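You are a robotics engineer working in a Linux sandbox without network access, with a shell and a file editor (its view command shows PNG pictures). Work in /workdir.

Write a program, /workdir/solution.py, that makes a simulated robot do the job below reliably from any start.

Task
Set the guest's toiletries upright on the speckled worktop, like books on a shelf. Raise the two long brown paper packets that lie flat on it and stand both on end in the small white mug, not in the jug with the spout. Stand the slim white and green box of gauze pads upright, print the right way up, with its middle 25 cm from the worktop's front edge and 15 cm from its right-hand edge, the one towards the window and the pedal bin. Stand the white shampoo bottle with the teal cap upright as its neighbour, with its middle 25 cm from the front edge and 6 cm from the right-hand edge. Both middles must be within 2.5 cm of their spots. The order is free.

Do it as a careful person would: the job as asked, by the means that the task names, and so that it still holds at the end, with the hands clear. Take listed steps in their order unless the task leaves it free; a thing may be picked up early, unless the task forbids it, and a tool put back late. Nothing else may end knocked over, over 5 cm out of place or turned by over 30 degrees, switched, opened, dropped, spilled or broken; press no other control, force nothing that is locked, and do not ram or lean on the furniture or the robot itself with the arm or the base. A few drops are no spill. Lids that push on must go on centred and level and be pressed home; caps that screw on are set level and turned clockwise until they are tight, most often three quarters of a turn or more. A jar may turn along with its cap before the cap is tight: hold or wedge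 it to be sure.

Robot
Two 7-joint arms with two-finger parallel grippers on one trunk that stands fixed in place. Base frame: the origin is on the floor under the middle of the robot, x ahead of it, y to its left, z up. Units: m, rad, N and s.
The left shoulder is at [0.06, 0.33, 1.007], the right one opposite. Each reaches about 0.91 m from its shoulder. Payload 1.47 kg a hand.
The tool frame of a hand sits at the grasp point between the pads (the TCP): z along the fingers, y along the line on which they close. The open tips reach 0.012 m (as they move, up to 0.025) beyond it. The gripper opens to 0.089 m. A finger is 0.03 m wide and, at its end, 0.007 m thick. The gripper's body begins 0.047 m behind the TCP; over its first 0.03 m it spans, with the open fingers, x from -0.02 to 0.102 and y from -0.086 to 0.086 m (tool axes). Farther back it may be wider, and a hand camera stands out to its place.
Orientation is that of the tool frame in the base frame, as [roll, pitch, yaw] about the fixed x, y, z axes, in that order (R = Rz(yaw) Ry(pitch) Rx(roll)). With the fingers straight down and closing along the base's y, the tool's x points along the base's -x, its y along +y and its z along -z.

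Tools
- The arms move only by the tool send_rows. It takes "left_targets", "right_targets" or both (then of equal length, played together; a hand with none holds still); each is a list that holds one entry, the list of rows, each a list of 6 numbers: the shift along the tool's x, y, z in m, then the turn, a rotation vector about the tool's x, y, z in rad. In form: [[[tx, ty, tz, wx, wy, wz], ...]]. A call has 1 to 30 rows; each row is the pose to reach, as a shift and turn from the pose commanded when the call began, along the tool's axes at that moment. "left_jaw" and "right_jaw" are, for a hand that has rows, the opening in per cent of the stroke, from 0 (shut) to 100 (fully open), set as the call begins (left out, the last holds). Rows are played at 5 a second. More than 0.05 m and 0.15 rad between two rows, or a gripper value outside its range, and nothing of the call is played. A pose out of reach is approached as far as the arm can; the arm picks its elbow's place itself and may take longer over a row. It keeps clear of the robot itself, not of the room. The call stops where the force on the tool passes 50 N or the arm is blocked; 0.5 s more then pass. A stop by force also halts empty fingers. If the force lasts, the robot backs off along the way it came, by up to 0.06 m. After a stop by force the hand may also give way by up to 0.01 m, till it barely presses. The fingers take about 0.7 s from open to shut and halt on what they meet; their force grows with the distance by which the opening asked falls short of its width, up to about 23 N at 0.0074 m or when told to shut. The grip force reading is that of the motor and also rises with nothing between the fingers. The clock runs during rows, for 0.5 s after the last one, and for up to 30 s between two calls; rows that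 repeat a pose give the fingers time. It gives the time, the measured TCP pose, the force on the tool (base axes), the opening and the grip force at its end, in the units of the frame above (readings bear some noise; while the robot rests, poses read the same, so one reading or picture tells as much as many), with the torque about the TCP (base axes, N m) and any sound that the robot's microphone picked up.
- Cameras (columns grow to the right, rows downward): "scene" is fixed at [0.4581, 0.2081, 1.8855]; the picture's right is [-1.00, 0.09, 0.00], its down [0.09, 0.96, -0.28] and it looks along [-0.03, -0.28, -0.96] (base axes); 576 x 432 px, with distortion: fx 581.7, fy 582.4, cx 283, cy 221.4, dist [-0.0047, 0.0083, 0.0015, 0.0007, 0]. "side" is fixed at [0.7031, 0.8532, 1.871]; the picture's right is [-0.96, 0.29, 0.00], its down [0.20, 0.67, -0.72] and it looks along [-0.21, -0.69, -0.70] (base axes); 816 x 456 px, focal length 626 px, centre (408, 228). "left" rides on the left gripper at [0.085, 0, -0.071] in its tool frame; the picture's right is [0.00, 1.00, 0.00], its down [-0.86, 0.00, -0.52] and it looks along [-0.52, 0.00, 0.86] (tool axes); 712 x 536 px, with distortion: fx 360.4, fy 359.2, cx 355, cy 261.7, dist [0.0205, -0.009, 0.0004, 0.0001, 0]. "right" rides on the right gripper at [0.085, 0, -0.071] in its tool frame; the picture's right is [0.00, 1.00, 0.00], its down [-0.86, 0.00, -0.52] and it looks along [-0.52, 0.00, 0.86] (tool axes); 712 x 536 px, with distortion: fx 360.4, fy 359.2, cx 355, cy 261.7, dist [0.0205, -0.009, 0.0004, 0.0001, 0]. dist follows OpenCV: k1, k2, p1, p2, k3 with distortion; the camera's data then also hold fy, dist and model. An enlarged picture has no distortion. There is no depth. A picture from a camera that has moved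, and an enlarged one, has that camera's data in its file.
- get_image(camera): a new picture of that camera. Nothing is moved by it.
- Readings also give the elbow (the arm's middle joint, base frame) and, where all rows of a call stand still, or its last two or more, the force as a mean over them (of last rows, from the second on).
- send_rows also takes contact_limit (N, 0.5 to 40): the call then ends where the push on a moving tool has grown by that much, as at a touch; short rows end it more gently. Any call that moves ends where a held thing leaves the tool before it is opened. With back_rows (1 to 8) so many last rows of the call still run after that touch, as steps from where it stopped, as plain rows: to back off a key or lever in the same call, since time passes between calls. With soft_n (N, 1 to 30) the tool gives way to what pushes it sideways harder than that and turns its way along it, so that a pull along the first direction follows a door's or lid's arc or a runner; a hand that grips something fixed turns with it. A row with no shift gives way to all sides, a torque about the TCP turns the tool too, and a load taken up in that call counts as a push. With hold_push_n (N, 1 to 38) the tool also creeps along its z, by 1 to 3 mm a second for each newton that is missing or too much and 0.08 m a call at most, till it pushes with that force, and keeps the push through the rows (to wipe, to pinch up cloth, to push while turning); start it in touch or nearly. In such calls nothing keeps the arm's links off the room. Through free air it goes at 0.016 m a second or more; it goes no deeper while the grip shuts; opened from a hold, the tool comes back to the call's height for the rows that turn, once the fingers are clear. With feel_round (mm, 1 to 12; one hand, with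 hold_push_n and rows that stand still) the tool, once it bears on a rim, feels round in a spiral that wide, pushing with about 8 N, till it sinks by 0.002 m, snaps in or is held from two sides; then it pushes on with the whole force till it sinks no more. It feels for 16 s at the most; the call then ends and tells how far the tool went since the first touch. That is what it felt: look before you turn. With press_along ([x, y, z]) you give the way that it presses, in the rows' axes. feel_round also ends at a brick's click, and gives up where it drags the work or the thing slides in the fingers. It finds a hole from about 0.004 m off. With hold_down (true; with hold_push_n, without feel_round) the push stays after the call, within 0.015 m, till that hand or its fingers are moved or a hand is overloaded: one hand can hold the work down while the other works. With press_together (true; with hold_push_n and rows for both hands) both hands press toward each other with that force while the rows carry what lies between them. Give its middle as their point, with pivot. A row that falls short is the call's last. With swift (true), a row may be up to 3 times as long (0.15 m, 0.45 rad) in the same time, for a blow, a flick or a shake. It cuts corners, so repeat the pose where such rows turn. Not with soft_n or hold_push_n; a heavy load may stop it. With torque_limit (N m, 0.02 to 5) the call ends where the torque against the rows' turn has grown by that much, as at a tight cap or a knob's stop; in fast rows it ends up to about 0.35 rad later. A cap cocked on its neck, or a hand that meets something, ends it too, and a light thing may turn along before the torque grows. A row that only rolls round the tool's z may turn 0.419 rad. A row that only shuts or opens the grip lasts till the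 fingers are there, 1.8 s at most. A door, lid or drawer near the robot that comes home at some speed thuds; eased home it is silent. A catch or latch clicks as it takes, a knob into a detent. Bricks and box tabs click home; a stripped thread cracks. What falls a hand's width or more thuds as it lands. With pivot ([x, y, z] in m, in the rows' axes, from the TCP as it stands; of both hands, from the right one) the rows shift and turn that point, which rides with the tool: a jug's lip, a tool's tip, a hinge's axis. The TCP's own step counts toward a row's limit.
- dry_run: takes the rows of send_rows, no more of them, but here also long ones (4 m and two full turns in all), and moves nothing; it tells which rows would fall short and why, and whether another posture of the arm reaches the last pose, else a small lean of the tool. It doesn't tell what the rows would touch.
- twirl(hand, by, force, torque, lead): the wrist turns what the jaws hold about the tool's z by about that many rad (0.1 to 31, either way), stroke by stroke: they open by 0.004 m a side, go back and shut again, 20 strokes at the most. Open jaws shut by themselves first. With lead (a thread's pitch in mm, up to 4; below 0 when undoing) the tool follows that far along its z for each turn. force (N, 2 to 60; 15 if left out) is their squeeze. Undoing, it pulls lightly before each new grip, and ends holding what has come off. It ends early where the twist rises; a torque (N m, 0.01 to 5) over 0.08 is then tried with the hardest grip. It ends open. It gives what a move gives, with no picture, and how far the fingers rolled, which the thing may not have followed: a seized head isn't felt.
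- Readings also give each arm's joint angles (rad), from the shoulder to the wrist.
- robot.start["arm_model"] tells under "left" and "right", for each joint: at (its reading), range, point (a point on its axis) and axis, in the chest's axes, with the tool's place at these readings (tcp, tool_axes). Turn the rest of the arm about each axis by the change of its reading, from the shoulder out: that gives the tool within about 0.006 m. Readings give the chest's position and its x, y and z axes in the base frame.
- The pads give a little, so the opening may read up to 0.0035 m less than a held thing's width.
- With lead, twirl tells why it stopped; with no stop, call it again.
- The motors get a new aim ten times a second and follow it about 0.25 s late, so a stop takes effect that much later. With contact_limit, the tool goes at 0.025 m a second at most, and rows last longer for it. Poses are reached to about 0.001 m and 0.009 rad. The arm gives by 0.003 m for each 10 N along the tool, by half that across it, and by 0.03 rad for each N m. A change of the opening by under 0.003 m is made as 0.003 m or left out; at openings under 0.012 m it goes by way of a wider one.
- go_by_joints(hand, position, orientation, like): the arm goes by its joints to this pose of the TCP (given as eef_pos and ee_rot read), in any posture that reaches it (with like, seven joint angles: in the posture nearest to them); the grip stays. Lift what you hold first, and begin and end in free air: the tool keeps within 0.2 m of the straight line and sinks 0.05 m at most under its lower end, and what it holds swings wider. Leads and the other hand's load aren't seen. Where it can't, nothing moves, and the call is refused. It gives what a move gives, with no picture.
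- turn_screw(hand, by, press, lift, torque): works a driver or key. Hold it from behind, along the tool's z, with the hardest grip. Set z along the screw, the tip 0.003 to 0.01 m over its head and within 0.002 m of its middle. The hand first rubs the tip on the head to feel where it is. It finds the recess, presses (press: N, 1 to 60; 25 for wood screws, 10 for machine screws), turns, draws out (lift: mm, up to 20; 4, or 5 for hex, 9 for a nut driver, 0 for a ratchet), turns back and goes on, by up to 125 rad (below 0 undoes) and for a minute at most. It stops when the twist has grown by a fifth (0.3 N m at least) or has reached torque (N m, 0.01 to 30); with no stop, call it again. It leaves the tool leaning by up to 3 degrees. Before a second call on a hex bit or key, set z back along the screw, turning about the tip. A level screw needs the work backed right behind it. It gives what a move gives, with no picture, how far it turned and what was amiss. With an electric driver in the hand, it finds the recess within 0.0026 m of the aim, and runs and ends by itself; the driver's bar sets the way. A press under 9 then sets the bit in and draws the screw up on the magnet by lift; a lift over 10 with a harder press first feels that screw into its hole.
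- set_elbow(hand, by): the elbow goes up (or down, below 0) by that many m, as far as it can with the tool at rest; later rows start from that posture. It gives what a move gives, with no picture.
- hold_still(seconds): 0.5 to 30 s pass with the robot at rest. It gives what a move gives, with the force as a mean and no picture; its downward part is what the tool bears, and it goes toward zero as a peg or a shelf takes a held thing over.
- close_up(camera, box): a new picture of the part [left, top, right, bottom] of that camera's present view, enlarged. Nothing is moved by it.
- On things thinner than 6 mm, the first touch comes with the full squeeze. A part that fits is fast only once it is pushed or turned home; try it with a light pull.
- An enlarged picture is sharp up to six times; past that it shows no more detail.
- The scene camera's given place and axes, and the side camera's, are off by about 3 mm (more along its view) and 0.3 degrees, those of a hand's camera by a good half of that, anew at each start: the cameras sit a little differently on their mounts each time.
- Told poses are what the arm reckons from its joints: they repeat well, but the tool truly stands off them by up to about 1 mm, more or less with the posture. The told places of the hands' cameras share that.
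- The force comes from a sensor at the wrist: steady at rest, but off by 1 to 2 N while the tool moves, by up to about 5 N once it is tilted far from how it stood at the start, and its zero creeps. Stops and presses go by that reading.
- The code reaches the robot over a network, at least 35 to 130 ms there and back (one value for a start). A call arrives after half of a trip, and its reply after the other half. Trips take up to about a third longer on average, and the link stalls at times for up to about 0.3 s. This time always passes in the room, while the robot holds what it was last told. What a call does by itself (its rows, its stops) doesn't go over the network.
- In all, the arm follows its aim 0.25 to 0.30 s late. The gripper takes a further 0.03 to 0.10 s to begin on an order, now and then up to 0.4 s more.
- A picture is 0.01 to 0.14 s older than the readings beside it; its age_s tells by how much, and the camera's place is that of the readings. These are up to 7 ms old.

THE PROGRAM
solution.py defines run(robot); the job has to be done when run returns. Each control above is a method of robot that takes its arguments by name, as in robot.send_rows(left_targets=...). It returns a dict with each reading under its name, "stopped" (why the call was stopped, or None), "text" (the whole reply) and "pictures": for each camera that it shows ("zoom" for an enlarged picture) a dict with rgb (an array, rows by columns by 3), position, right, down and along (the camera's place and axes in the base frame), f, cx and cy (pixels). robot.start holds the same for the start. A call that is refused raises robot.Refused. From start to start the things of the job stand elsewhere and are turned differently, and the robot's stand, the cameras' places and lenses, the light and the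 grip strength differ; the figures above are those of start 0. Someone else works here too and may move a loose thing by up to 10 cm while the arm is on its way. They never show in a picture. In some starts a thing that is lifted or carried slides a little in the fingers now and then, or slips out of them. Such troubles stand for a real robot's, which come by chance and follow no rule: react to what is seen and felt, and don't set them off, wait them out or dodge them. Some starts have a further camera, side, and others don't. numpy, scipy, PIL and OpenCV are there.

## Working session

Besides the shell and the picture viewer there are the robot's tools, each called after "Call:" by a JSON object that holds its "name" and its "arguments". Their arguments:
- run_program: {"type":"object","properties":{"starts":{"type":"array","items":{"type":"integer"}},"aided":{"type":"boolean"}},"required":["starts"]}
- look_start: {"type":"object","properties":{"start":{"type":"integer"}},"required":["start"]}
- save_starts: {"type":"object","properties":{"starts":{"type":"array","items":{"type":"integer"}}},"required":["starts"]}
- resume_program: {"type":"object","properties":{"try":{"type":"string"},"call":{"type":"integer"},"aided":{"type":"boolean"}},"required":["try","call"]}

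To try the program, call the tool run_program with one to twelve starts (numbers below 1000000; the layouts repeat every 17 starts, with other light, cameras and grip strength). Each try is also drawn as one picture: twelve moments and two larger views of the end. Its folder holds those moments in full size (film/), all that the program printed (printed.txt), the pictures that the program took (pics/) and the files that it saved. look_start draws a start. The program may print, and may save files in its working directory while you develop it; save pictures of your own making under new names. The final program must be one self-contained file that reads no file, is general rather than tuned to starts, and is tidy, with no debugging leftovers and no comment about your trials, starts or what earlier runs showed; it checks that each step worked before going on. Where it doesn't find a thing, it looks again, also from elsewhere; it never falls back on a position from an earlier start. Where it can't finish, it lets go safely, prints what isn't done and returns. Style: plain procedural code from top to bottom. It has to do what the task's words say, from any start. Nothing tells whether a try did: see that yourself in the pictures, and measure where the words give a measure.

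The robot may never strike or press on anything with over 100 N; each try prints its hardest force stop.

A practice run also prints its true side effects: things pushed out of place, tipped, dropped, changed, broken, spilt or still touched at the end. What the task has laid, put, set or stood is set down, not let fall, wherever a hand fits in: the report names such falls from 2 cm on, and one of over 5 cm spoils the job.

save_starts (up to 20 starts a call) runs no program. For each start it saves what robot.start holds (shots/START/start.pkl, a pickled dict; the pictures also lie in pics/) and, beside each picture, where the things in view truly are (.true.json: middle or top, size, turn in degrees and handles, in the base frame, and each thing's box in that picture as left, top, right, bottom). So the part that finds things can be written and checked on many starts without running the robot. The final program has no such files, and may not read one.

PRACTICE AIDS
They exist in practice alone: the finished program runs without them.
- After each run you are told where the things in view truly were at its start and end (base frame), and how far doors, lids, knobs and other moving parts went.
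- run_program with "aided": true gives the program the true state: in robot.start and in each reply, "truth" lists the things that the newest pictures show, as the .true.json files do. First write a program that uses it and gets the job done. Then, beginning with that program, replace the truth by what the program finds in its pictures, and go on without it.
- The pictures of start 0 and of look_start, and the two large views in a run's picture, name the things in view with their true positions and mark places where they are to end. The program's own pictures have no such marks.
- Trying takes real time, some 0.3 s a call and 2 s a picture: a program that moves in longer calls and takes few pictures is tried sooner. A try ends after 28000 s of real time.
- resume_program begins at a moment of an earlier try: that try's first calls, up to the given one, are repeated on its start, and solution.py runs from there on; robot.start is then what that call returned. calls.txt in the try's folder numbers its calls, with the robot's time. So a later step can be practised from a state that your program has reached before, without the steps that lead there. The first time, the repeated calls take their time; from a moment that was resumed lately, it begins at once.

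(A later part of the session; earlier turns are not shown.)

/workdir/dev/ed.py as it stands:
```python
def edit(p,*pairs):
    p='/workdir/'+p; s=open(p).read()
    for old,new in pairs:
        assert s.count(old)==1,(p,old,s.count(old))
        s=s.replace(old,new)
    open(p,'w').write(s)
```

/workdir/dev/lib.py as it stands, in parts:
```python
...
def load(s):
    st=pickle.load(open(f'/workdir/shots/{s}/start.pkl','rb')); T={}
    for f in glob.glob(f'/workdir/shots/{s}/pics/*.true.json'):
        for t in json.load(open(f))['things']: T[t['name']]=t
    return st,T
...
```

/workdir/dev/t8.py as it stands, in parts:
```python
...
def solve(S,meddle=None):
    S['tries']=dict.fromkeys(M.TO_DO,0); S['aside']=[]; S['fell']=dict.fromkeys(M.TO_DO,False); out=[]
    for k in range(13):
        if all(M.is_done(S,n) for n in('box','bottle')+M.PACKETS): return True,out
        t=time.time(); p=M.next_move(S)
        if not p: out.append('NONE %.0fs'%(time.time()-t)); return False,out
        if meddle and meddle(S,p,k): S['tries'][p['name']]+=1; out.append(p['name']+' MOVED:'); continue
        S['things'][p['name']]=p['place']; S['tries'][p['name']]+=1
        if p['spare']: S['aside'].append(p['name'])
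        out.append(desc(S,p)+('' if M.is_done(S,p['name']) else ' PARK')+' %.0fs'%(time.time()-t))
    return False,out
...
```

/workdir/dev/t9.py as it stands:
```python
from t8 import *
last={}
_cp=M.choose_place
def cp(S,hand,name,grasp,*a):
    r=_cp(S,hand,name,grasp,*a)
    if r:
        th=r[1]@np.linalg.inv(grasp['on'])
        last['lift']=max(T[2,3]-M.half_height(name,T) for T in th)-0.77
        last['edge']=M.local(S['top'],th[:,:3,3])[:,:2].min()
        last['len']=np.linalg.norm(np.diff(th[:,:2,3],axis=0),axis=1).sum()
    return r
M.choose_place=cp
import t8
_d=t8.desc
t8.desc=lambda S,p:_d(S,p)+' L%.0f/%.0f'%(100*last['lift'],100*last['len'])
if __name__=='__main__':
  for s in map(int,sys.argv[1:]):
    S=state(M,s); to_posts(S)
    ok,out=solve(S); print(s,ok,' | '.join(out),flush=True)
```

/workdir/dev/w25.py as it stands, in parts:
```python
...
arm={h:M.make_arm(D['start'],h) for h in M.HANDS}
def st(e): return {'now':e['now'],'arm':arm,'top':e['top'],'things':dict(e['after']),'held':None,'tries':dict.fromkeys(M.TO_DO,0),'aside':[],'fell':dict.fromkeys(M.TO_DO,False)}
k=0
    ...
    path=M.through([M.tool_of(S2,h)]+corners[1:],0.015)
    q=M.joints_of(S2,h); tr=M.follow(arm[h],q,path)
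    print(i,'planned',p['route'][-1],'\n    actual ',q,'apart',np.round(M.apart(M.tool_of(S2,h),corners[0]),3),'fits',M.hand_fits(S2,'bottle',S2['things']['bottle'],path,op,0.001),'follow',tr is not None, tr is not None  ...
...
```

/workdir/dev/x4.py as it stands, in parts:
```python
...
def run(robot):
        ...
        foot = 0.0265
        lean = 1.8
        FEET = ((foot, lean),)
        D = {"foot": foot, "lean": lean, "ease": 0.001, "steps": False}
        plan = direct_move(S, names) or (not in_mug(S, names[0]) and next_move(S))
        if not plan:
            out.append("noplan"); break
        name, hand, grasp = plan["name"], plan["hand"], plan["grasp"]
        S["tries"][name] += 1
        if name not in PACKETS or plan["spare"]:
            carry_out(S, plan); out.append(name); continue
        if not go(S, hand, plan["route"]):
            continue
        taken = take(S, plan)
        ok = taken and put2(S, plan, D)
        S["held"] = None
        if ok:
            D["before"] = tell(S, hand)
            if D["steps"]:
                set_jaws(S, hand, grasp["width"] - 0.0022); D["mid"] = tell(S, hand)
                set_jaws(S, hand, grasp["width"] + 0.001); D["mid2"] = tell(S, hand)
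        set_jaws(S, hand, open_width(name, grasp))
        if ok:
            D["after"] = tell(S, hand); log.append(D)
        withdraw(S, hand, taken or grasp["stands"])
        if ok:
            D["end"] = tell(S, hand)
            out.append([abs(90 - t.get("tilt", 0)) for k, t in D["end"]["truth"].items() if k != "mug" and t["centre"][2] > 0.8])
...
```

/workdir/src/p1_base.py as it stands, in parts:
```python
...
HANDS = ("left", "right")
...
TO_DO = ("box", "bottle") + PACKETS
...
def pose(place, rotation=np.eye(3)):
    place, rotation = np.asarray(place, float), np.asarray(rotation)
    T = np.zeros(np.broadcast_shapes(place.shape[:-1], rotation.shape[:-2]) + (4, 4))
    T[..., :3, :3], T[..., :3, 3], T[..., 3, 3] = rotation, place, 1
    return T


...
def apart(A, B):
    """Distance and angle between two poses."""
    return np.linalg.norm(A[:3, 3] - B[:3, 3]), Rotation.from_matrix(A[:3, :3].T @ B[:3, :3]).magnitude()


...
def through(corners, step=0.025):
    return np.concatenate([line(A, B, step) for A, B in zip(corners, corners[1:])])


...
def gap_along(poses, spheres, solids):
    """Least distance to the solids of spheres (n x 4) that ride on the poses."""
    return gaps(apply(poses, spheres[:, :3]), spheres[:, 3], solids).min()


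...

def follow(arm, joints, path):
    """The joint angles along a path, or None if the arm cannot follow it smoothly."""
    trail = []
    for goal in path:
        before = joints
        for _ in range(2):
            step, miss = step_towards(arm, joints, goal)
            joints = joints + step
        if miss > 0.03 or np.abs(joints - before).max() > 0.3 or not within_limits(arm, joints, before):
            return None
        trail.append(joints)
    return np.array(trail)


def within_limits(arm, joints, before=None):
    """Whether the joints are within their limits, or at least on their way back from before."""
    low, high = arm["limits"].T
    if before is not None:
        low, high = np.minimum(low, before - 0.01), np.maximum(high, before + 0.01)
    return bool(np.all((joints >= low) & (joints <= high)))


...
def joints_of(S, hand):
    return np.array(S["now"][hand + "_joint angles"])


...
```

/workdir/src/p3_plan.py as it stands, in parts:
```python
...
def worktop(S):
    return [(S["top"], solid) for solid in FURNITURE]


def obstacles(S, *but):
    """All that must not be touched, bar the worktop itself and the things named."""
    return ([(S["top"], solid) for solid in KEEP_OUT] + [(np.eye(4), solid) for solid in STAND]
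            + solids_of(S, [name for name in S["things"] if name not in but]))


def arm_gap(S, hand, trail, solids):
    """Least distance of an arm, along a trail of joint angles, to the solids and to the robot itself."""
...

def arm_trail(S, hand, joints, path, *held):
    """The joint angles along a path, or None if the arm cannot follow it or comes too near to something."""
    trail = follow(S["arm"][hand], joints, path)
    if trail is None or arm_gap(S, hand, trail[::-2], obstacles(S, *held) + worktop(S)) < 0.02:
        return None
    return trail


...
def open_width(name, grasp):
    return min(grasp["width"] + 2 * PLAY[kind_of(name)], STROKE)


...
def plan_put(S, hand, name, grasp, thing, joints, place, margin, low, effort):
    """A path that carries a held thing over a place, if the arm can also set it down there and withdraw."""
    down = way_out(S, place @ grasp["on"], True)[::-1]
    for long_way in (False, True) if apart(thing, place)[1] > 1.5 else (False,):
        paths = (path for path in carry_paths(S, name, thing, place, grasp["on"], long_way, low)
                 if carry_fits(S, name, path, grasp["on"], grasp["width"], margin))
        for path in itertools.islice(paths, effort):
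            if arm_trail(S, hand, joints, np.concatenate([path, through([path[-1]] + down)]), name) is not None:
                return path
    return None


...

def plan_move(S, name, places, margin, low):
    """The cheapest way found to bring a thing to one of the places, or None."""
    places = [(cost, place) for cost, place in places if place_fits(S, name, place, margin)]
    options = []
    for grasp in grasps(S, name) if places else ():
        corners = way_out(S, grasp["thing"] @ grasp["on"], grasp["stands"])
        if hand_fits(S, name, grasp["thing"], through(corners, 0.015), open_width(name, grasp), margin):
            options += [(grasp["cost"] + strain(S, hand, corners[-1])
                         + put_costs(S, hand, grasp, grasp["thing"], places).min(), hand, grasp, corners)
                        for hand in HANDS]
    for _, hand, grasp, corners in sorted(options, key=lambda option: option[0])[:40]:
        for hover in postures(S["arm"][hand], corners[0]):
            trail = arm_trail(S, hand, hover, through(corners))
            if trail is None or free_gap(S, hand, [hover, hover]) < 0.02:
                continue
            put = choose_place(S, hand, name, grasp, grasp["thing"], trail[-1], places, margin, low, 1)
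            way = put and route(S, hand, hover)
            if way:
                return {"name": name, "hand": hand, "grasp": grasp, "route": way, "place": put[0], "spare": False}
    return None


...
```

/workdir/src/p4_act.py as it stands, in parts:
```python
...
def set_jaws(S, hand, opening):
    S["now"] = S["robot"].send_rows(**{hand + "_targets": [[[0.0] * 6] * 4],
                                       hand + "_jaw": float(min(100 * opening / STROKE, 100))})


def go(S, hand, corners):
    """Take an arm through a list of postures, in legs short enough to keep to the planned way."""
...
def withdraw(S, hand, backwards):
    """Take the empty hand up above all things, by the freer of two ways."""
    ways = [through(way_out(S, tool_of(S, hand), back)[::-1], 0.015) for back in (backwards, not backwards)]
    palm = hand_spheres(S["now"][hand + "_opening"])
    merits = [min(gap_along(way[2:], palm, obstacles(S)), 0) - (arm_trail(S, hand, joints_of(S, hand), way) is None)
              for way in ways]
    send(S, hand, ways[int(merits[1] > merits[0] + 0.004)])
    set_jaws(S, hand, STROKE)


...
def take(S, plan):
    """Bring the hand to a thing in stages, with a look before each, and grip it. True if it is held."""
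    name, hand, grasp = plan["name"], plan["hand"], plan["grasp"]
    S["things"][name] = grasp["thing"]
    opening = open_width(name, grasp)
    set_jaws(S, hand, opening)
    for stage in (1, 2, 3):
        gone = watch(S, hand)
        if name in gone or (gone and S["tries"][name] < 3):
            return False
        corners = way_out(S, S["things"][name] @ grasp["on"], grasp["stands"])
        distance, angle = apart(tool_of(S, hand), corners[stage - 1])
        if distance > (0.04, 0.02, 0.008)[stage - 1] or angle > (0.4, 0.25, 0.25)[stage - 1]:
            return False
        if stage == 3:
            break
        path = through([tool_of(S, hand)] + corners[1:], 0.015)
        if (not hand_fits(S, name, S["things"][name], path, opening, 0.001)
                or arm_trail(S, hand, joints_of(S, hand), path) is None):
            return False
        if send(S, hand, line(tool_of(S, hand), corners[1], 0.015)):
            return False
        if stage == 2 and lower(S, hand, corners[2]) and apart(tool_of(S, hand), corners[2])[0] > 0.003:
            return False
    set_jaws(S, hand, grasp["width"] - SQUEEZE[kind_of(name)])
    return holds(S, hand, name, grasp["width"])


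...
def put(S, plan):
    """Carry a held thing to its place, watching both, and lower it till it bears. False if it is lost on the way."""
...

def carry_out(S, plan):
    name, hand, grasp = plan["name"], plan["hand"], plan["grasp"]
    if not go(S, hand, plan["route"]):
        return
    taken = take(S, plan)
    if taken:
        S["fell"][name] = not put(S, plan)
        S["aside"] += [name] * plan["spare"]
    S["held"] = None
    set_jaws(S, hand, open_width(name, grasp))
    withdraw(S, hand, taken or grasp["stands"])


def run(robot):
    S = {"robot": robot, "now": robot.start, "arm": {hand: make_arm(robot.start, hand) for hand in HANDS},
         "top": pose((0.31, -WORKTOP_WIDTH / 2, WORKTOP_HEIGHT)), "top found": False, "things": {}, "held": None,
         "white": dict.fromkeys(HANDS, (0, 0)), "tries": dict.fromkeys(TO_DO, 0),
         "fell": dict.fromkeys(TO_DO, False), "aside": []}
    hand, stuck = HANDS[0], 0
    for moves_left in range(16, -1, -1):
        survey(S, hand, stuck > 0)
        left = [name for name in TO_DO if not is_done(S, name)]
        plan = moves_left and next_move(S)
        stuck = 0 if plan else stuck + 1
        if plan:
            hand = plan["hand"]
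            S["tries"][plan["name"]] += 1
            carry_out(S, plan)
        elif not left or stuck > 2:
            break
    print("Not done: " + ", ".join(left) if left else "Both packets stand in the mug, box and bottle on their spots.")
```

```bash
cd /workdir/dev; export OMP_NUM_THREADS=1 OPENBLAS_NUM_THREADS=1; python - <<'EOF'
from ed import edit
edit('src/p1_base.py',
('def follow(arm, joints, path):','def follow(arm, joints, path, ease=0):'),
('not within_limits(arm, joints, before):','not within_limits(arm, joints, before, ease):'),
('''def within_limits(arm, joints, before=None):
    """Whether the joints are within their limits, or at least on their way back from before."""
    low, high = arm["limits"].T
''','''def within_limits(arm, joints, before=None, ease=0):
    """Whether the joints are within their limits, widened by ease, or at least on their way back from before."""
    low, high = (arm["limits"] + (-ease, ease)).T
'''))
edit('src/p3_plan.py',
('''def arm_trail(S, hand, joints, path, *held):
    """The joint angles along a path, or None if the arm cannot follow it or comes too near to something."""
    trail = follow(S["arm"][hand], joints, path)
    if trail is None or arm_gap(S, hand, trail[::-2], obstacles(S, *held) + worktop(S)) < 0.02:
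''','''def arm_trail(S, hand, joints, path, *held, under_way=False):
    """The joint angles along a path, or None if the arm cannot follow it or comes too near to something.

    A move that is under way may use up some of the reserve that it was planned with.
    """
    ease, least_gap = (0.06, 0.012) if under_way else (0, 0.02)
    trail = follow(S["arm"][hand], joints, path, ease)
    if trail is None or arm_gap(S, hand, trail[::-2], obstacles(S, *held) + worktop(S)) < least_gap:
'''),
('''            if arm_trail(S, hand, joints, np.concatenate([path, through([path[-1]] + down)]), name) is not None:
''','''            whole = np.concatenate([path, through([path[-1]] + down)])
            if arm_trail(S, hand, joints, whole, name, under_way=bool(S["held"])) is not None:
'''),
('''def plan_move(S, name, places, margin, low):
''','''def keeps_failing(S, hand, tool):
    """Whether a hand has already failed twice to take hold at about this pose."""
    return sum(side == hand and np.all(np.less(apart(T, tool), (0.012, 0.15))) for side, T in S["missed"]) > 1


def plan_move(S, name, places, margin, low):
'''),
('''                        for hand in HANDS]
    for _, hand, grasp''','''                        for hand in HANDS if not keeps_failing(S, hand, corners[-1])]
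    for _, hand, grasp'''))
edit('src/p4_act.py',
('''    merits = [min(gap_along(way[2:], palm, obstacles(S)), 0) - (arm_trail(S, hand, joints_of(S, hand), way) is None)
              for way in ways]
''','''    merits = [min(gap_along(way[2:], palm, obstacles(S)), 0)
              - (arm_trail(S, hand, joints_of(S, hand), way, under_way=True) is None) for way in ways]
'''),
('or arm_trail(S, hand, joints_of(S, hand), path) is None):','or arm_trail(S, hand, joints_of(S, hand), path, under_way=True) is None):'),
('''    if not go(S, hand, plan["route"]):
        return
    taken = take(S, plan)
    if taken:
        S["fell"][name] = not put(S, plan)
        S["aside"] += [name] * plan["spare"]
    S["held"] = None
    set_jaws(S, hand, open_width(name, grasp))
    withdraw(S, hand, taken or grasp["stands"])
''','''    arrived = go(S, hand, plan["route"])
    taken = arrived and take(S, plan)
    if taken:
        S["fell"][name] = not put(S, plan)
        S["aside"] += [name] * plan["spare"]
    else:
        S["missed"].append((hand, grasp["thing"] @ grasp["on"]))
    S["held"] = None
    if arrived:
        set_jaws(S, hand, open_width(name, grasp))
        withdraw(S, hand, taken or grasp["stands"])
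'''),
('"fell": dict.fromkeys(TO_DO, False), "aside": []}','"fell": dict.fromkeys(TO_DO, False), "aside": [], "missed": []}'))
EOF
sed -i "s/S\['aside'\]=\[\];/S['aside']=[]; S['missed']=[]; S['held']=None;/" t8.py; sed -i "s/'aside':\[\]/'aside':[],'missed':[]/; s/tr=M.follow(arm\[h\],q,path)/tr=M.follow(arm[h],q,path,0.06)/" w25.py; python w25.py; python - <<'EOF'
from lib import *
st,T=load(0); print(st['arm_model']['right']['range'])
EOF
grep -n "2\.7\|limits\[3\]" ../src/*.py; awk 'length>120' ../src/*.py
```

```text
7 planned [-0.904 -0.604  0.495  2.428  0.917  1.749  0.922] 
    actual  [-0.934 -0.613  0.515  2.426  0.925  1.765  0.911] apart [0.004 0.035] fits True follow True (np.float64(0.06844471724413959), array([-0.863, -0.527,  0.784,  2.709,  1.176,  1.731,  0.891]), array([-0.938, -0.612,  0.53 ,  2.463,  0.935,  1.368,  0.778]))
    plan trail [-0.836 -0.474  0.756  2.687  1.134  1.698  0.888] [-0.91  -0.591  0.519  2.475  0.926  1.345  0.769] 0.06844371669459942
9 planned [-0.247 -0.457  0.     2.408  0.724  1.539  1.056] 
    actual  [ 1.178  0.244 -0.084  1.71  -0.635  0.986  1.408] apart [0.408 1.926] fits False follow True (np.float64(0.04470598635491729), array([ 1.161,  0.204, -0.086,  2.714,  0.548,  1.087,  1.458]), array([ 0.733, -0.587, -0.886,  1.762, -0.591,  0.812,  1.148]))
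    plan trail [-0.152 -0.3    0.121  2.666  0.921  1.49   1.019] [-0.246 -0.441  0.006  2.452  0.731  1.142  0.856] 0.06844371974809267
16 planned [-0.901 -0.601  0.496  2.427  0.918  1.745  0.924] 
    actual  [-0.586 -0.517 -0.087  2.307  1.063  1.641 -1.63 ] apart [0.168 2.644] fits True follow True (np.float64(0.04820225493767244), array([-0.601, -0.471,  0.761,  2.684,  1.135,  1.616,  0.786]), array([-0.91 , -0.716, -0.064,  2.338,  0.947,  1.342, -1.538]))
    plan trail [-0.833 -0.469  0.757  2.684  1.134  1.695  0.89 ] [-0.907 -0.588  0.52   2.473  0.927  1.34   0.771] 0.0684437839383916
23 planned [-0.249 -0.497 -0.003  2.442  0.737  1.517  1.089] 
    actual  [-0.246 -0.496 -0.007  2.44   0.737  1.518  1.091] apart [0.006 0.062] fits True follow True (np.float64(0.06844587249484659), array([-0.15 , -0.377,  0.132,  2.738,  0.99 ,  1.48 ,  1.073]), array([-0.249, -0.496, -0.001,  2.479,  0.745,  1.087,  0.912]))
    plan trail [-0.149 -0.329  0.123  2.695  0.95   1.468  1.051] [-0.248 -0.481  0.003  2.487  0.745  1.118  0.879] 0.06844392789408098
[[-2.904 -1.875 -2.904  0.5   -2.904 -0.9   -2.904]
 [ 2.904  1.909  2.904  2.7    2.904  2.5    2.904]]
[[-3.05433, 3.05433], [-2.02458, 2.05949], [-3.05433, 3.05433], [-0.05236, 3.15905], [-3.05433, 3.05433], [-1.65806, 3.10669], [-3.05433, 3.05433]]
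../src/p1_base.py:218:    limits[3], limits[5] = (0.5, 2.7), (-0.9, 2.5)
```

```bash
cd /workdir/dev; export OMP_NUM_THREADS=1 OPENBLAS_NUM_THREADS=1; python - <<'EOF'
from ed import edit
edit('src/p3_plan.py',
('''def keeps_failing(S, hand, tool):
    """Whether a hand has already failed twice to take hold at about this pose."""
    return sum(side == hand and np.all(np.less(apart(T, tool), (0.012, 0.15))) for side, T in S["missed"]) > 1
''','''def tried_twice(S, hand, tool):
    """Whether a hand has already gone twice to grip at about this pose, and so in vain."""
    return sum(side == hand and np.all(np.less(apart(T, tool), (0.012, 0.15))) for side, T in S["grips"]) > 1
'''),
('not keeps_failing(','not tried_twice('))
edit('src/p4_act.py',
('''    arrived = go(S, hand, plan["route"])
    taken = arrived and take(S, plan)
    if taken:
        S["fell"][name] = not put(S, plan)
        S["aside"] += [name] * plan["spare"]
    else:
        S["missed"].append((hand, grasp["thing"] @ grasp["on"]))
    S["held"] = None
    if arrived:
        set_jaws(S, hand, open_width(name, grasp))
        withdraw(S, hand, taken or grasp["stands"])
''','''    S["tries"][name] += 1
    S["grips"].append((hand, grasp["thing"] @ grasp["on"]))
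    if not go(S, hand, plan["route"]):
        return
    taken = take(S, plan)
    if taken:
        S["fell"][name] = not put(S, plan)
        S["aside"] += [name] * plan["spare"]
    S["held"] = None
    set_jaws(S, hand, open_width(name, grasp))
    withdraw(S, hand, taken or grasp["stands"])
'''),
('"missed": []}','"grips": []}'),
('''            S["tries"][plan["name"]] += 1
            carry_out(S, plan)
        elif not left or stuck > 2:
            break
''','''            carry_out(S, plan)
        elif not left or stuck > 2:
            break
        else:
            S["grips"].clear()
'''))
EOF
sed -i "s/'missed'/'grips'/" t8.py w25.py; tail -42 ../src/p4_act.py; python t9.py 0 1 2 3 4 5 6 7 8 9 10 11 12 13 14 15 16 | cut -d' ' -f1,2 | tr '\n' ' '; python build.py hook.py
```

```text
            if into_mug(name, place):
                send(S, hand, [shifted(tool_of(S, hand), 0.001 * Z)])  # so that it is not let go under load
            return True
        send(S, hand, line(tool_of(S, hand), path[-1], 0.01))
    thing = tool_of(S, hand) @ np.linalg.inv(grasp["on"])
    return set_down(S, hand, at_height(thing, S["top"][2, 3] + half_height(name, thing)) @ grasp["on"])


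def carry_out(S, plan):
    name, hand, grasp = plan["name"], plan["hand"], plan["grasp"]
    S["tries"][name] += 1
    S["grips"].append((hand, grasp["thing"] @ grasp["on"]))
    if not go(S, hand, plan["route"]):
        return
    taken = take(S, plan)
    if taken:
        S["fell"][name] = not put(S, plan)
        S["aside"] += [name] * plan["spare"]
    S["held"] = None
    set_jaws(S, hand, open_width(name, grasp))
    withdraw(S, hand, taken or grasp["stands"])


def run(robot):
    S = {"robot": robot, "now": robot.start, "arm": {hand: make_arm(robot.start, hand) for hand in HANDS},
         "top": pose((0.31, -WORKTOP_WIDTH / 2, WORKTOP_HEIGHT)), "top found": False, "things": {}, "held": None,
         "white": dict.fromkeys(HANDS, (0, 0)), "tries": dict.fromkeys(TO_DO, 0),
         "fell": dict.fromkeys(TO_DO, False), "aside": [], "grips": []}
    hand, stuck = HANDS[0], 0
    for moves_left in range(16, -1, -1):
        survey(S, hand, stuck > 0)
        left = [name for name in TO_DO if not is_done(S, name)]
        plan = moves_left and next_move(S)
        stuck = 0 if plan else stuck + 1
        if plan:
            hand = plan["hand"]
            carry_out(S, plan)
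        elif not left or stuck > 2:
            break
        else:
            S["grips"].clear()
    print("Not done: " + ", ".join(left) if left else "Both packets stand in the mug, box and bottle on their spots.")
0 True 1 True 2 True 3 True 4 True 5 True 6 True 7 True 8 True 9 True 10 True 11 True 12 True 13 True 14 True 15 True 16 True 
```

Call:
{"name": "run_program", "arguments": {"starts": [143,126,160,177,194,147]}}

```text
start 143: the program ran to its end; ended at 329 s after 195 calls; force stops 0; side effects: none; picture: runs/029_start143/film.png
truly, at the start (base frame, m): dental kit packet middle [0.46, 0.16, 0.776], turned -90.0 degrees; mug middle [0.668, 0.121, 0.817], turned 1.0 degrees; comb packet middle [0.488, 0.029, 0.774], turned -180.0 degrees; shampoo bottle middle [0.357, -0.183, 0.867], turned -90.0 degrees; wash cupboard worktop top [0.609, -0.012, 0.77], turned -90.0 degrees; box of gauze pads middle [0.417, -0.119, 0.822], turned 0.0 degrees; shampoo bottle flip lid middle [0.357, -0.183, 0.97], turned to -0.0 degrees (shut 0.0, open 150.0); white jug middle [0.45, 0.292, 0.843], turned -60.0 degrees; kettle lid middle [0.711, 0.329, 0.985], turned to -0.0 degrees (shut 0.0, open 82.0); sponge middle [0.565, 0.3, 0.786]; kettle switch middle [0.613, 0.277, 0.808], turned to 0.0 degrees (shut 0.0, open 14.0)
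truly, at the end (base frame, m): dental kit packet middle [0.624, 0.107, 0.874], turned 122.0 degrees; mug middle [0.668, 0.121, 0.817], turned 0.0 degrees; comb packet middle [0.676, 0.131, 0.872], turned 105.0 degrees; shampoo bottle middle [0.582, -0.181, 0.867], turned -177.0 degrees; wash cupboard worktop top [0.609, -0.012, 0.77], turned -90.0 degrees; box of gauze pads middle [0.583, -0.092, 0.822], turned 2.0 degrees; shampoo bottle flip lid middle [0.582, -0.18, 0.97], turned to -0.0 degrees (shut 0.0, open 150.0); white jug middle [0.45, 0.292, 0.843], turned -60.0 degrees; kettle lid middle [0.711, 0.329, 0.985], turned to -0.0 degrees (shut 0.0, open 82.0)
truly, parts that move: shampoo bottle flip lid turns from 0 (shut) to 150 (open) degrees: -0 at the start, -0 to -0 on the way, -0 at the end; kettle lid turns from 0 (shut) to 82 (open) degrees: -0 at the start, -0 to -0 on the way, -0 at the end; kettle switch turns from 0 (shut) to 14 (open) degrees: 0 at the start, 0 to 0 on the way, 0 at the end; shower gel bottle flip lid turns from 0 (shut) to 150 (open) degrees: -0 at the start, -0 to -0 on the way, -0 at the end; wash cupboard drawer slides from 0 (shut) to 415 (open) mm: 0 at the start, 0 to 0 on the way, 0 at the end; spray bottle trigger turns from 0 (shut) to 20 (open) degrees: -0 at the start, -0 to -0 on the way, -0 at the end; top drawer unit drawer slides from 0 (shut) to 415 (open) mm: 0 at the start, 0 to 0 on the way, 0 at the end; second drawer unit drawer slides from 0 (shut) to 415 (open) mm: 0 at the start, 0 to 0 on the way, 0 at the end
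Both packets stand in the mug, box and bottle on their spots.
['box', 'bottle', 'packet 1(x)', 'packet 2', 'packet 1', 'none'] cpu 66 looks 33 leans [8, 2]

start 126: the program ran to its end; ended at 390 s after 226 calls; force stops 0; side effects: none; picture: runs/029_start126/film.png
truly, at the start (base frame, m): dental kit packet middle [0.46, 0.16, 0.776], turned -90.0 degrees; mug middle [0.668, 0.121, 0.817], turned 1.0 degrees; comb packet middle [0.488, 0.029, 0.774], turned -180.0 degrees; shampoo bottle middle [0.357, -0.183, 0.867], turned -90.0 degrees; wash cupboard worktop top [0.609, -0.012, 0.77], turned -90.0 degrees; box of gauze pads middle [0.417, -0.119, 0.822], turned 0.0 degrees; shampoo bottle flip lid middle [0.357, -0.183, 0.97], turned to -0.0 degrees (shut 0.0, open 150.0); white jug middle [0.45, 0.292, 0.843], turned -60.0 degrees; kettle lid middle [0.711, 0.329, 0.985], turned to -0.0 degrees (shut 0.0, open 82.0)
truly, at the end (base frame, m): dental kit packet middle [0.622, 0.112, 0.874], turned 106.0 degrees; mug middle [0.668, 0.121, 0.817], turned 1.0 degrees; comb packet middle [0.679, 0.128, 0.872], turned 104.0 degrees; shampoo bottle middle [0.582, -0.176, 0.867], turned 140.0 degrees; wash cupboard worktop top [0.609, -0.012, 0.77], turned -90.0 degrees; box of gauze pads middle [0.584, -0.09, 0.822], turned 180.0 degrees; shampoo bottle flip lid middle [0.583, -0.175, 0.97], turned to -0.0 degrees (shut 0.0, open 150.0); white jug middle [0.45, 0.292, 0.843], turned -60.0 degrees; kettle lid middle [0.711, 0.329, 0.985], turned to -0.0 degrees (shut 0.0, open 82.0)
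truly, parts that move: shampoo bottle flip lid turns from 0 (shut) to 150 (open) degrees: -0 at the start, -0 to -0 on the way, -0 at the end; kettle lid turns from 0 (shut) to 82 (open) degrees: -0 at the start, -0 to -0 on the way, -0 at the end; kettle switch turns from 0 (shut) to 14 (open) degrees: 0 at the start, 0 to 0 on the way, 0 at the end; shower gel bottle flip lid turns from 0 (shut) to 150 (open) degrees: -0 at the start, -0 to -0 on the way, -0 at the end; wash cupboard drawer slides from 0 (shut) to 415 (open) mm: 0 at the start, 0 to 0 on the way, 0 at the end; top drawer unit drawer slides from 0 (shut) to 415 (open) mm: 0 at the start, 0 to 0 on the way, 0 at the end; second drawer unit drawer slides from 0 (shut) to 415 (open) mm: 0 at the start, 0 to 0 on the way, 0 at the end
Both packets stand in the mug, box and bottle on their spots.
['box', 'bottle', 'packet 1(lost)', 'packet 2(x)', 'packet 1', 'packet 2', 'none'] cpu 75 looks 39 leans [2, 1]

start 160: the program ran to its end; ended at 331 s after 193 calls; force stops 0; side effects: none; picture: runs/029_start160/film.png
truly, at the start (base frame, m): dental kit packet middle [0.46, 0.16, 0.776], turned -90.0 degrees; mug middle [0.668, 0.121, 0.817], turned 1.0 degrees; comb packet middle [0.488, 0.029, 0.774], turned -180.0 degrees; shampoo bottle middle [0.357, -0.183, 0.867], turned -90.0 degrees; wash cupboard worktop top [0.609, -0.012, 0.77], turned -90.0 degrees; box of gauze pads middle [0.417, -0.119, 0.822], turned 0.0 degrees; shampoo bottle flip lid middle [0.357, -0.183, 0.97], turned to -0.0 degrees (shut 0.0, open 150.0); white jug middle [0.45, 0.292, 0.843], turned -60.0 degrees; kettle lid middle [0.711, 0.329, 0.985], turned to -0.0 degrees (shut 0.0, open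 82.0)
truly, at the end (base frame, m): dental kit packet middle [0.622, 0.113, 0.874], turned 108.0 degrees; mug middle [0.668, 0.121, 0.817], turned 0.0 degrees; comb packet middle [0.679, 0.13, 0.872], turned 106.0 degrees; shampoo bottle middle [0.582, -0.182, 0.867], turned -2.0 degrees; wash cupboard worktop top [0.609, -0.012, 0.77], turned -90.0 degrees; box of gauze pads middle [0.582, -0.093, 0.822], turned 178.0 degrees; shampoo bottle flip lid middle [0.582, -0.182, 0.97], turned to -0.0 degrees (shut 0.0, open 150.0); white jug middle [0.45, 0.292, 0.843], turned -60.0 degrees; kettle lid middle [0.711, 0.329, 0.985], turned to -0.0 degrees (shut 0.0, open 82.0)
truly, parts that move: shampoo bottle flip lid turns from 0 (shut) to 150 (open) degrees: -0 at the start, -0 to -0 on the way, -0 at the end; kettle lid turns from 0 (shut) to 82 (open) degrees: -0 at the start, -0 to -0 on the way, -0 at the end; kettle switch turns from 0 (shut) to 14 (open) degrees: 0 at the start, 0 to 0 on the way, 0 at the end; shower gel bottle flip lid turns from 0 (shut) to 150 (open) degrees: -0 at the start, -0 to -0 on the way, -0 at the end; wash cupboard drawer slides from 0 (shut) to 415 (open) mm: 0 at the start, 0 to 0 on the way, 0 at the end; spray bottle trigger turns from 0 (shut) to 20 (open) degrees: -0 at the start, -0 to -0 on the way, -0 at the end; top drawer unit drawer slides from 0 (shut) to 415 (open) mm: 0 at the start, 0 to 0 on the way, 0 at the end; second drawer unit drawer slides from 0 (shut) to 415 (open) mm: 0 at the start, 0 to 0 on the way, 0 at the end
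Both packets stand in the mug, box and bottle on their spots.
['box', 'bottle', 'packet 1(x)', 'packet 2', 'packet 1', 'none'] cpu 67 looks 33 leans [3, 2]

start 177: the program ran to its end; ended at 296 s after 169 calls; force stops 0; side effects: none; picture: runs/029_start177/film.png
truly, at the start (base frame, m): dental kit packet middle [0.46, 0.16, 0.776], turned -90.0 degrees; mug middle [0.668, 0.121, 0.817], turned 1.0 degrees; comb packet middle [0.488, 0.029, 0.774], turned -180.0 degrees; shampoo bottle middle [0.357, -0.183, 0.867], turned -90.0 degrees; wash cupboard worktop top [0.609, -0.012, 0.77], turned -90.0 degrees; box of gauze pads middle [0.417, -0.119, 0.822], turned 0.0 degrees; shampoo bottle flip lid middle [0.357, -0.183, 0.97], turned to -0.0 degrees (shut 0.0, open 150.0); white jug middle [0.45, 0.292, 0.843], turned -60.0 degrees; kettle lid middle [0.711, 0.329, 0.985], turned to -0.0 degrees (shut 0.0, open 82.0)
truly, at the end (base frame, m): dental kit packet middle [0.622, 0.113, 0.874], turned 107.0 degrees; mug middle [0.668, 0.121, 0.817], turned 1.0 degrees; comb packet middle [0.679, 0.13, 0.871], turned 107.0 degrees; shampoo bottle middle [0.583, -0.18, 0.867], turned 177.0 degrees; wash cupboard worktop top [0.609, -0.012, 0.77], turned -90.0 degrees; box of gauze pads middle [0.584, -0.091, 0.822], turned -180.0 degrees; shampoo bottle flip lid middle [0.583, -0.179, 0.97], turned to -0.0 degrees (shut 0.0, open 150.0); white jug middle [0.45, 0.292, 0.843], turned -60.0 degrees; kettle lid middle [0.711, 0.329, 0.985], turned to -0.0 degrees (shut 0.0, open 82.0)
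truly, parts that move: shampoo bottle flip lid turns from 0 (shut) to 150 (open) degrees: -0 at the start, -0 to -0 on the way, -0 at the end; kettle lid turns from 0 (shut) to 82 (open) degrees: -0 at the start, -0 to -0 on the way, -0 at the end; kettle switch turns from 0 (shut) to 14 (open) degrees: 0 at the start, 0 to 0 on the way, 0 at the end; shower gel bottle flip lid turns from 0 (shut) to 150 (open) degrees: -0 at the start, -0 to -0 on the way, -0 at the end; wash cupboard drawer slides from 0 (shut) to 415 (open) mm: 0 at the start, 0 to 0 on the way, 0 at the end; spray bottle trigger turns from 0 (shut) to 20 (open) degrees: -0 at the start, -0 to -0 on the way, -0 at the end; top drawer unit drawer slides from 0 (shut) to 415 (open) mm: 0 at the start, 0 to 0 on the way, 0 at the end
Both packets stand in the mug, box and bottle on their spots.
['box', 'bottle', 'packet 1(gone mug)', 'packet 2', 'none'] cpu 58 looks 30 leans [5, 4]

start 194: the program ran to its end; ended at 291 s after 167 calls; force stops 0; side effects: none; picture: runs/029_start194/film.png
truly, at the start (base frame, m): dental kit packet middle [0.46, 0.16, 0.776], turned -90.0 degrees; mug middle [0.668, 0.121, 0.817], turned 1.0 degrees; comb packet middle [0.488, 0.029, 0.774], turned -180.0 degrees; shampoo bottle middle [0.357, -0.183, 0.867], turned -90.0 degrees; wash cupboard worktop top [0.609, -0.012, 0.77], turned -90.0 degrees; box of gauze pads middle [0.417, -0.119, 0.822], turned 0.0 degrees; shampoo bottle flip lid middle [0.357, -0.183, 0.97], turned to -0.0 degrees (shut 0.0, open 150.0); white jug middle [0.45, 0.292, 0.843], turned -60.0 degrees; kettle lid middle [0.711, 0.329, 0.985], turned to -0.0 degrees (shut 0.0, open 82.0); lid middle [0.8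, 0.05, 1.036], turned -90.0 degrees
truly, at the end (base frame, m): dental kit packet middle [0.677, 0.134, 0.874], turned 117.0 degrees; mug middle [0.668, 0.121, 0.817], turned 1.0 degrees; comb packet middle [0.621, 0.117, 0.872], turned 99.0 degrees; shampoo bottle middle [0.581, -0.183, 0.867], turned -2.0 degrees; wash cupboard worktop top [0.609, -0.012, 0.77], turned -90.0 degrees; box of gauze pads middle [0.583, -0.092, 0.822], turned -180.0 degrees; shampoo bottle flip lid middle [0.581, -0.183, 0.97], turned to -0.0 degrees (shut 0.0, open 150.0); white jug middle [0.45, 0.292, 0.843], turned -60.0 degrees; kettle lid middle [0.711, 0.329, 0.985], turned to -0.0 degrees (shut 0.0, open 82.0)
truly, parts that move: shampoo bottle flip lid turns from 0 (shut) to 150 (open) degrees: -0 at the start, -0 to -0 on the way, -0 at the end; kettle lid turns from 0 (shut) to 82 (open) degrees: -0 at the start, -0 to -0 on the way, -0 at the end; kettle switch turns from 0 (shut) to 14 (open) degrees: 0 at the start, 0 to 0 on the way, 0 at the end; shower gel bottle flip lid turns from 0 (shut) to 150 (open) degrees: -0 at the start, -0 to -0 on the way, -0 at the end; wash cupboard drawer slides from 0 (shut) to 415 (open) mm: 0 at the start, 0 to 0 on the way, 0 at the end; top drawer unit drawer slides from 0 (shut) to 415 (open) mm: 0 at the start, 0 to 0 on the way, 0 at the end; spray bottle trigger turns from 0 (shut) to 20 (open) degrees: -0 at the start, -0 to -0 on the way, -0 at the end
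Both packets stand in the mug, box and bottle on their spots.
['box', 'bottle', 'packet 1', 'packet 2', 'none'] cpu 55 looks 29 leans [4, 4]

start 147: the program ran to its end; ended at 530 s after 308 calls; force stops 0; side effects: none; picture: runs/029_start147/film.png
truly, at the start (base frame, m): dental kit packet middle [0.41, 0.16, 0.776], turned -90.0 degrees; mug middle [0.456, 0.063, 0.817], turned 149.0 degrees; comb packet middle [0.551, -0.054, 0.774], turned 85.0 degrees; shampoo bottle middle [0.306, -0.152, 0.867], turned -90.0 degrees; wash cupboard worktop top [0.559, -0.012, 0.77], turned -90.0 degrees; box of gauze pads middle [0.38, -0.171, 0.822], turned 0.0 degrees; shampoo bottle flip lid middle [0.306, -0.152, 0.97], turned to -0.0 degrees (shut 0.0, open 150.0); white jug middle [0.4, 0.292, 0.843], turned -60.0 degrees; kettle lid middle [0.661, 0.329, 0.985], turned to -0.0 degrees (shut 0.0, open 82.0); lid middle [0.75, 0.05, 1.036], turned -90.0 degrees; kettle switch middle [0.563, 0.277, 0.808], turned to 0.0 degrees (shut 0.0, open 14.0); sponge middle [0.515, 0.3, 0.786]; kettle middle [0.66, 0.301, 0.884], turned -90.0 degrees; shower gel bottle flip lid middle [0.75, -0.2, 0.95], turned to -0.0 degrees (shut 0.0, open 150.0)
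truly, at the end (base frame, m): dental kit packet middle [0.407, 0.025, 0.874], turned 104.0 degrees; mug middle [0.363, 0.027, 0.817], turned 151.0 degrees; comb packet middle [0.35, 0.02, 0.872], turned 90.0 degrees; shampoo bottle middle [0.531, -0.183, 0.867], turned 2.0 degrees; wash cupboard worktop top [0.559, -0.012, 0.77], turned -90.0 degrees; box of gauze pads middle [0.529, -0.082, 0.822], turned -179.0 degrees; shampoo bottle flip lid middle [0.531, -0.183, 0.97], turned to -0.0 degrees (shut 0.0, open 150.0); white jug middle [0.4, 0.292, 0.843], turned -60.0 degrees; kettle lid middle [0.661, 0.329, 0.985], turned to -0.0 degrees (shut 0.0, open 82.0)
truly, parts that move: shampoo bottle flip lid turns from 0 (shut) to 150 (open) degrees: -0 at the start, -0 to -0 on the way, -0 at the end; kettle lid turns from 0 (shut) to 82 (open) degrees: -0 at the start, -0 to -0 on the way, -0 at the end; kettle switch turns from 0 (shut) to 14 (open) degrees: 0 at the start, 0 to 0 on the way, 0 at the end; shower gel bottle flip lid turns from 0 (shut) to 150 (open) degrees: -0 at the start, -0 to -0 on the way, -0 at the end; spray bottle trigger turns from 0 (shut) to 20 (open) degrees: -0 at the start, -0 to -0 on the way, -0 at the end; wash cupboard drawer slides from 0 (shut) to 415 (open) mm: 0 at the start, 0 to 0 on the way, 0 at the end; top drawer unit drawer slides from 0 (shut) to 415 (open) mm: 0 at the start, 0 to 0 on the way, 0 at the end; second drawer unit drawer slides from 0 (shut) to 415 (open) mm: 0 at the start, 0 to 0 on the way, 0 at the end
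Both packets stand in the mug, box and bottle on their spots.
['box', 'bottle', 'packet 2', 'box*', 'packet 1(lost)', 'packet 1(again)(again)(again)', 'box', 'none'] cpu 109 looks 56 leans [2, 3]
```

```bash
cd /workdir/runs; for s in 143 160 126; do echo "== $s"; grep -B6 "take False" 029_start$s/notes.txt | cut -c1-170; done; echo == 177; grep -B4 -A6 GONE 029_start177/notes.txt | cut -c1-170; echo == 147; sed -n '/PLAN.*packet 2/,$p' 029_start147/notes.txt | cut -c1-170
```

```text
== 143
 stands_well True bottom -0.0040 off [0.004 0.003]
   S4 14 call 87 
PLAN call 87 packet 1:left az-0/25->15/-63 spare=False 0s
   w 15 call 94 
   w 16 call 97 
   w 17 call 101 packet 1 MOVED52 (0.70,48)
 take False 0.0648 0.4 call 101
== 160
 stands_well True bottom 0.0033 off [0.003 0.009]
   S4 14 call 86 
PLAN call 86 packet 1:left az-0/25->15/-63 spare=False 0s
   w 15 call 93 
   w 16 call 96 
   w 17 call 100 packet 1 MOVED55 (0.77,49)
 take False 0.0648 0.0 call 100
== 126
 not held packet 1 0.0335
   S4 20 call 120 
PLAN call 120 packet 2:right az-0/35->30/-53 spare=False 0s
   w 21 call 126 
   w 22 call 129 
   w 23 call 133 packet 2 MOVED29 (0.79,44)
 take False 0.0656 0.1 call 133
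== 177
   w 18 call 103 H:packet 1 MOVED11 (0.77,60) | packet 2 (0.59,21)
   w 19 call 107 H:packet 1 MOVED10 (0.75,50)
  stop 109 send_rows stopped in row 23 (left hand): the force on the tool changed by as much as  | [[0.6558, 0.1247, 0.9109]]
 set_down True dz 0.0099 F [0.0, -0.4, 0.3] open 0.038 call 109
   w GONE ['mug'] 20 call 111 H:packet 1 (0.62,30) | mug (0.36,57) | jug (0.44,23)
   w 21 call 113 H:packet 1 (0.62,30) | mug (0.45,76)
 stands_well True bottom 0.0145 off [0.009 0.009]
   S4 22 call 129 packet 1 lean5in (0.79,142)
PLAN call 129 packet 2:right az-0/45->18/-47 spare=False 0s
   w 23 call 135 
   w 24 call 138 
== 147
PLAN call 91 packet 2:right az-0/35->15/-53 spare=False 0s
   w 16 call 98 
   w 17 call 101 mug MOVED101 (0.15,75)
   w 18 call 105 
 take True 0.0384 10.1 call 106
   w 19 call 109 
   w 20 call 113 
  stop 115 send_rows stopped in row 24 (right hand): the force on the tool changed by as much as | [[0.3852, 0.0175, 0.9218]]
 set_down True dz 0.0065 F [0.3, 0.4, 0.7] open 0.0384 call 115
   w 21 call 117 H:packet 2 MOVED8 (0.73,36) | mug (0.46,57)
 stands_well True bottom 0.0159 off [0.011 0.037]
   S4 22 call 132 packet 2 lean8in (0.69,64)
PLAN call 132 box:left az-0/40->0/40 spare=True 1s
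   w 23 call 139 
   w 24 call 142 
   w 25 call 146 
 take True 0.0255 10.4 call 147
   w 26 call 150 
   w 27 call 153 
  stop 155 send_rows stopped in row 10 (left hand): the force on the tool changed by as much as  | [[0.3411, -0.1418, 0.8647]]
 set_down True dz 0.0013 F [-0.2, 0.4, -0.5] open 0.0255 call 155
   w 28 call 157 
 stands_well True bottom 0.0025 off [0.003 0.006]
   S4 29 call 171 packet 2 lean4in (0.67,65)
PLAN call 171 packet 1:right az-5/10->4/-82 spare=False 0s
   w 30 call 176 
   w 31 call 179 
   w 32 call 183 
 take True 0.0384 10.6 call 184
   w 33 call 187 
  stop 188 send_rows stopped in row 6 (right hand): the held thing left the tool; the commanded  | [[0.5248, -0.0507, 0.9569]]
 not held packet 1 0.034
   S4 34 call 202 packet 2 lean4in (0.68,65)
PLAN call 202 packet 1:left az89/0->17/92 spare=False 12s
   w 35 call 209 
   w 36 call 212 
   w 37 call 216 
 take True 0.0384 9.9 call 217
   w 38 call 220 
   w 39 call 224 H:packet 1 (0.63,50)
   w 40 call 227 H:packet 1 MOVED11 (0.64,52)
  stop 230 send_rows stopped in row 2 (left hand): the force on the tool changed by as much as w | [[0.3301, 0.0151, 0.9044]]
 set_down True dz -0.0057 F [-0.3, 0.1, 0.1] open 0.0384 call 230
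   w 41 call 232 H:packet 1 MOVED57 (0.70,36)
 stands_well False bottom 0.0583 off [0.052 0.014]
   w 42 call 235 H:packet 1 MOVED52 (0.65,50)
  stop 237 send_rows stopped in row 27 (left hand): the force on the tool changed by as much as  | [[0.3313, 0.0165, 0.9041]]
 set_down True dz -0.0003 F [-0.6, -0.2, 0.5] open 0.0384 call 237
   w 43 call 239 H:packet 1 MOVED36 (0.71,34)
 stands_well False bottom 0.0419 off [0.035 0.022]
   w 44 call 242 H:packet 1 MOVED36 (0.66,51)
  stop 244 send_rows stopped in row 27 (left hand): the force on the tool changed by as much as  | [[0.3304, 0.0153, 0.9043]]
 set_down True dz -0.0004 F [-0.7, -0.1, 0.3] open 0.0384 call 244
   w 45 call 246 H:packet 1 MOVED37 (0.70,35)
 stands_well False bottom 0.0431 off [0.036 0.01 ]
   w 46 call 249 H:packet 1 MOVED36 (0.65,51)
  stop 251 send_rows stopped in row 27 (left hand): the force on the tool changed by as much as  | [[0.329, 0.02, 0.9041]]
 set_down True dz -0.0002 F [-0.1, -0.4, 0.4] open 0.0384 call 251
   w 47 call 253 H:packet 1 MOVED35 (0.68,37)
 stands_well True bottom 0.0418 off [0.035 0.022]
   S4 48 call 268 packet 1 lean6in (0.68,65) | packet 2 lean3in (0.62,66)
PLAN call 268 box:left az0/20->0/20 spare=False 0s
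   w 49 call 275 
   w 50 call 278 
   w 51 call 282 
 take True 0.026 10.1 call 283
   w 52 call 286 
   w 53 call 289 
  stop 291 send_rows stopped in row 10 (left hand): the force on the tool changed by as much as  | [[0.5305, -0.0802, 0.8508]]
 set_down True dz 0.0021 F [-0.2, 0.5, -0.7] open 0.0255 call 291
   w 54 call 293 
 stands_well True bottom 0.0022 off [0.003 0.015]
   S4 55 call 308 packet 1 lean2in (0.68,65) | packet 2 lean3in (0.62,61)
PLAN none
```

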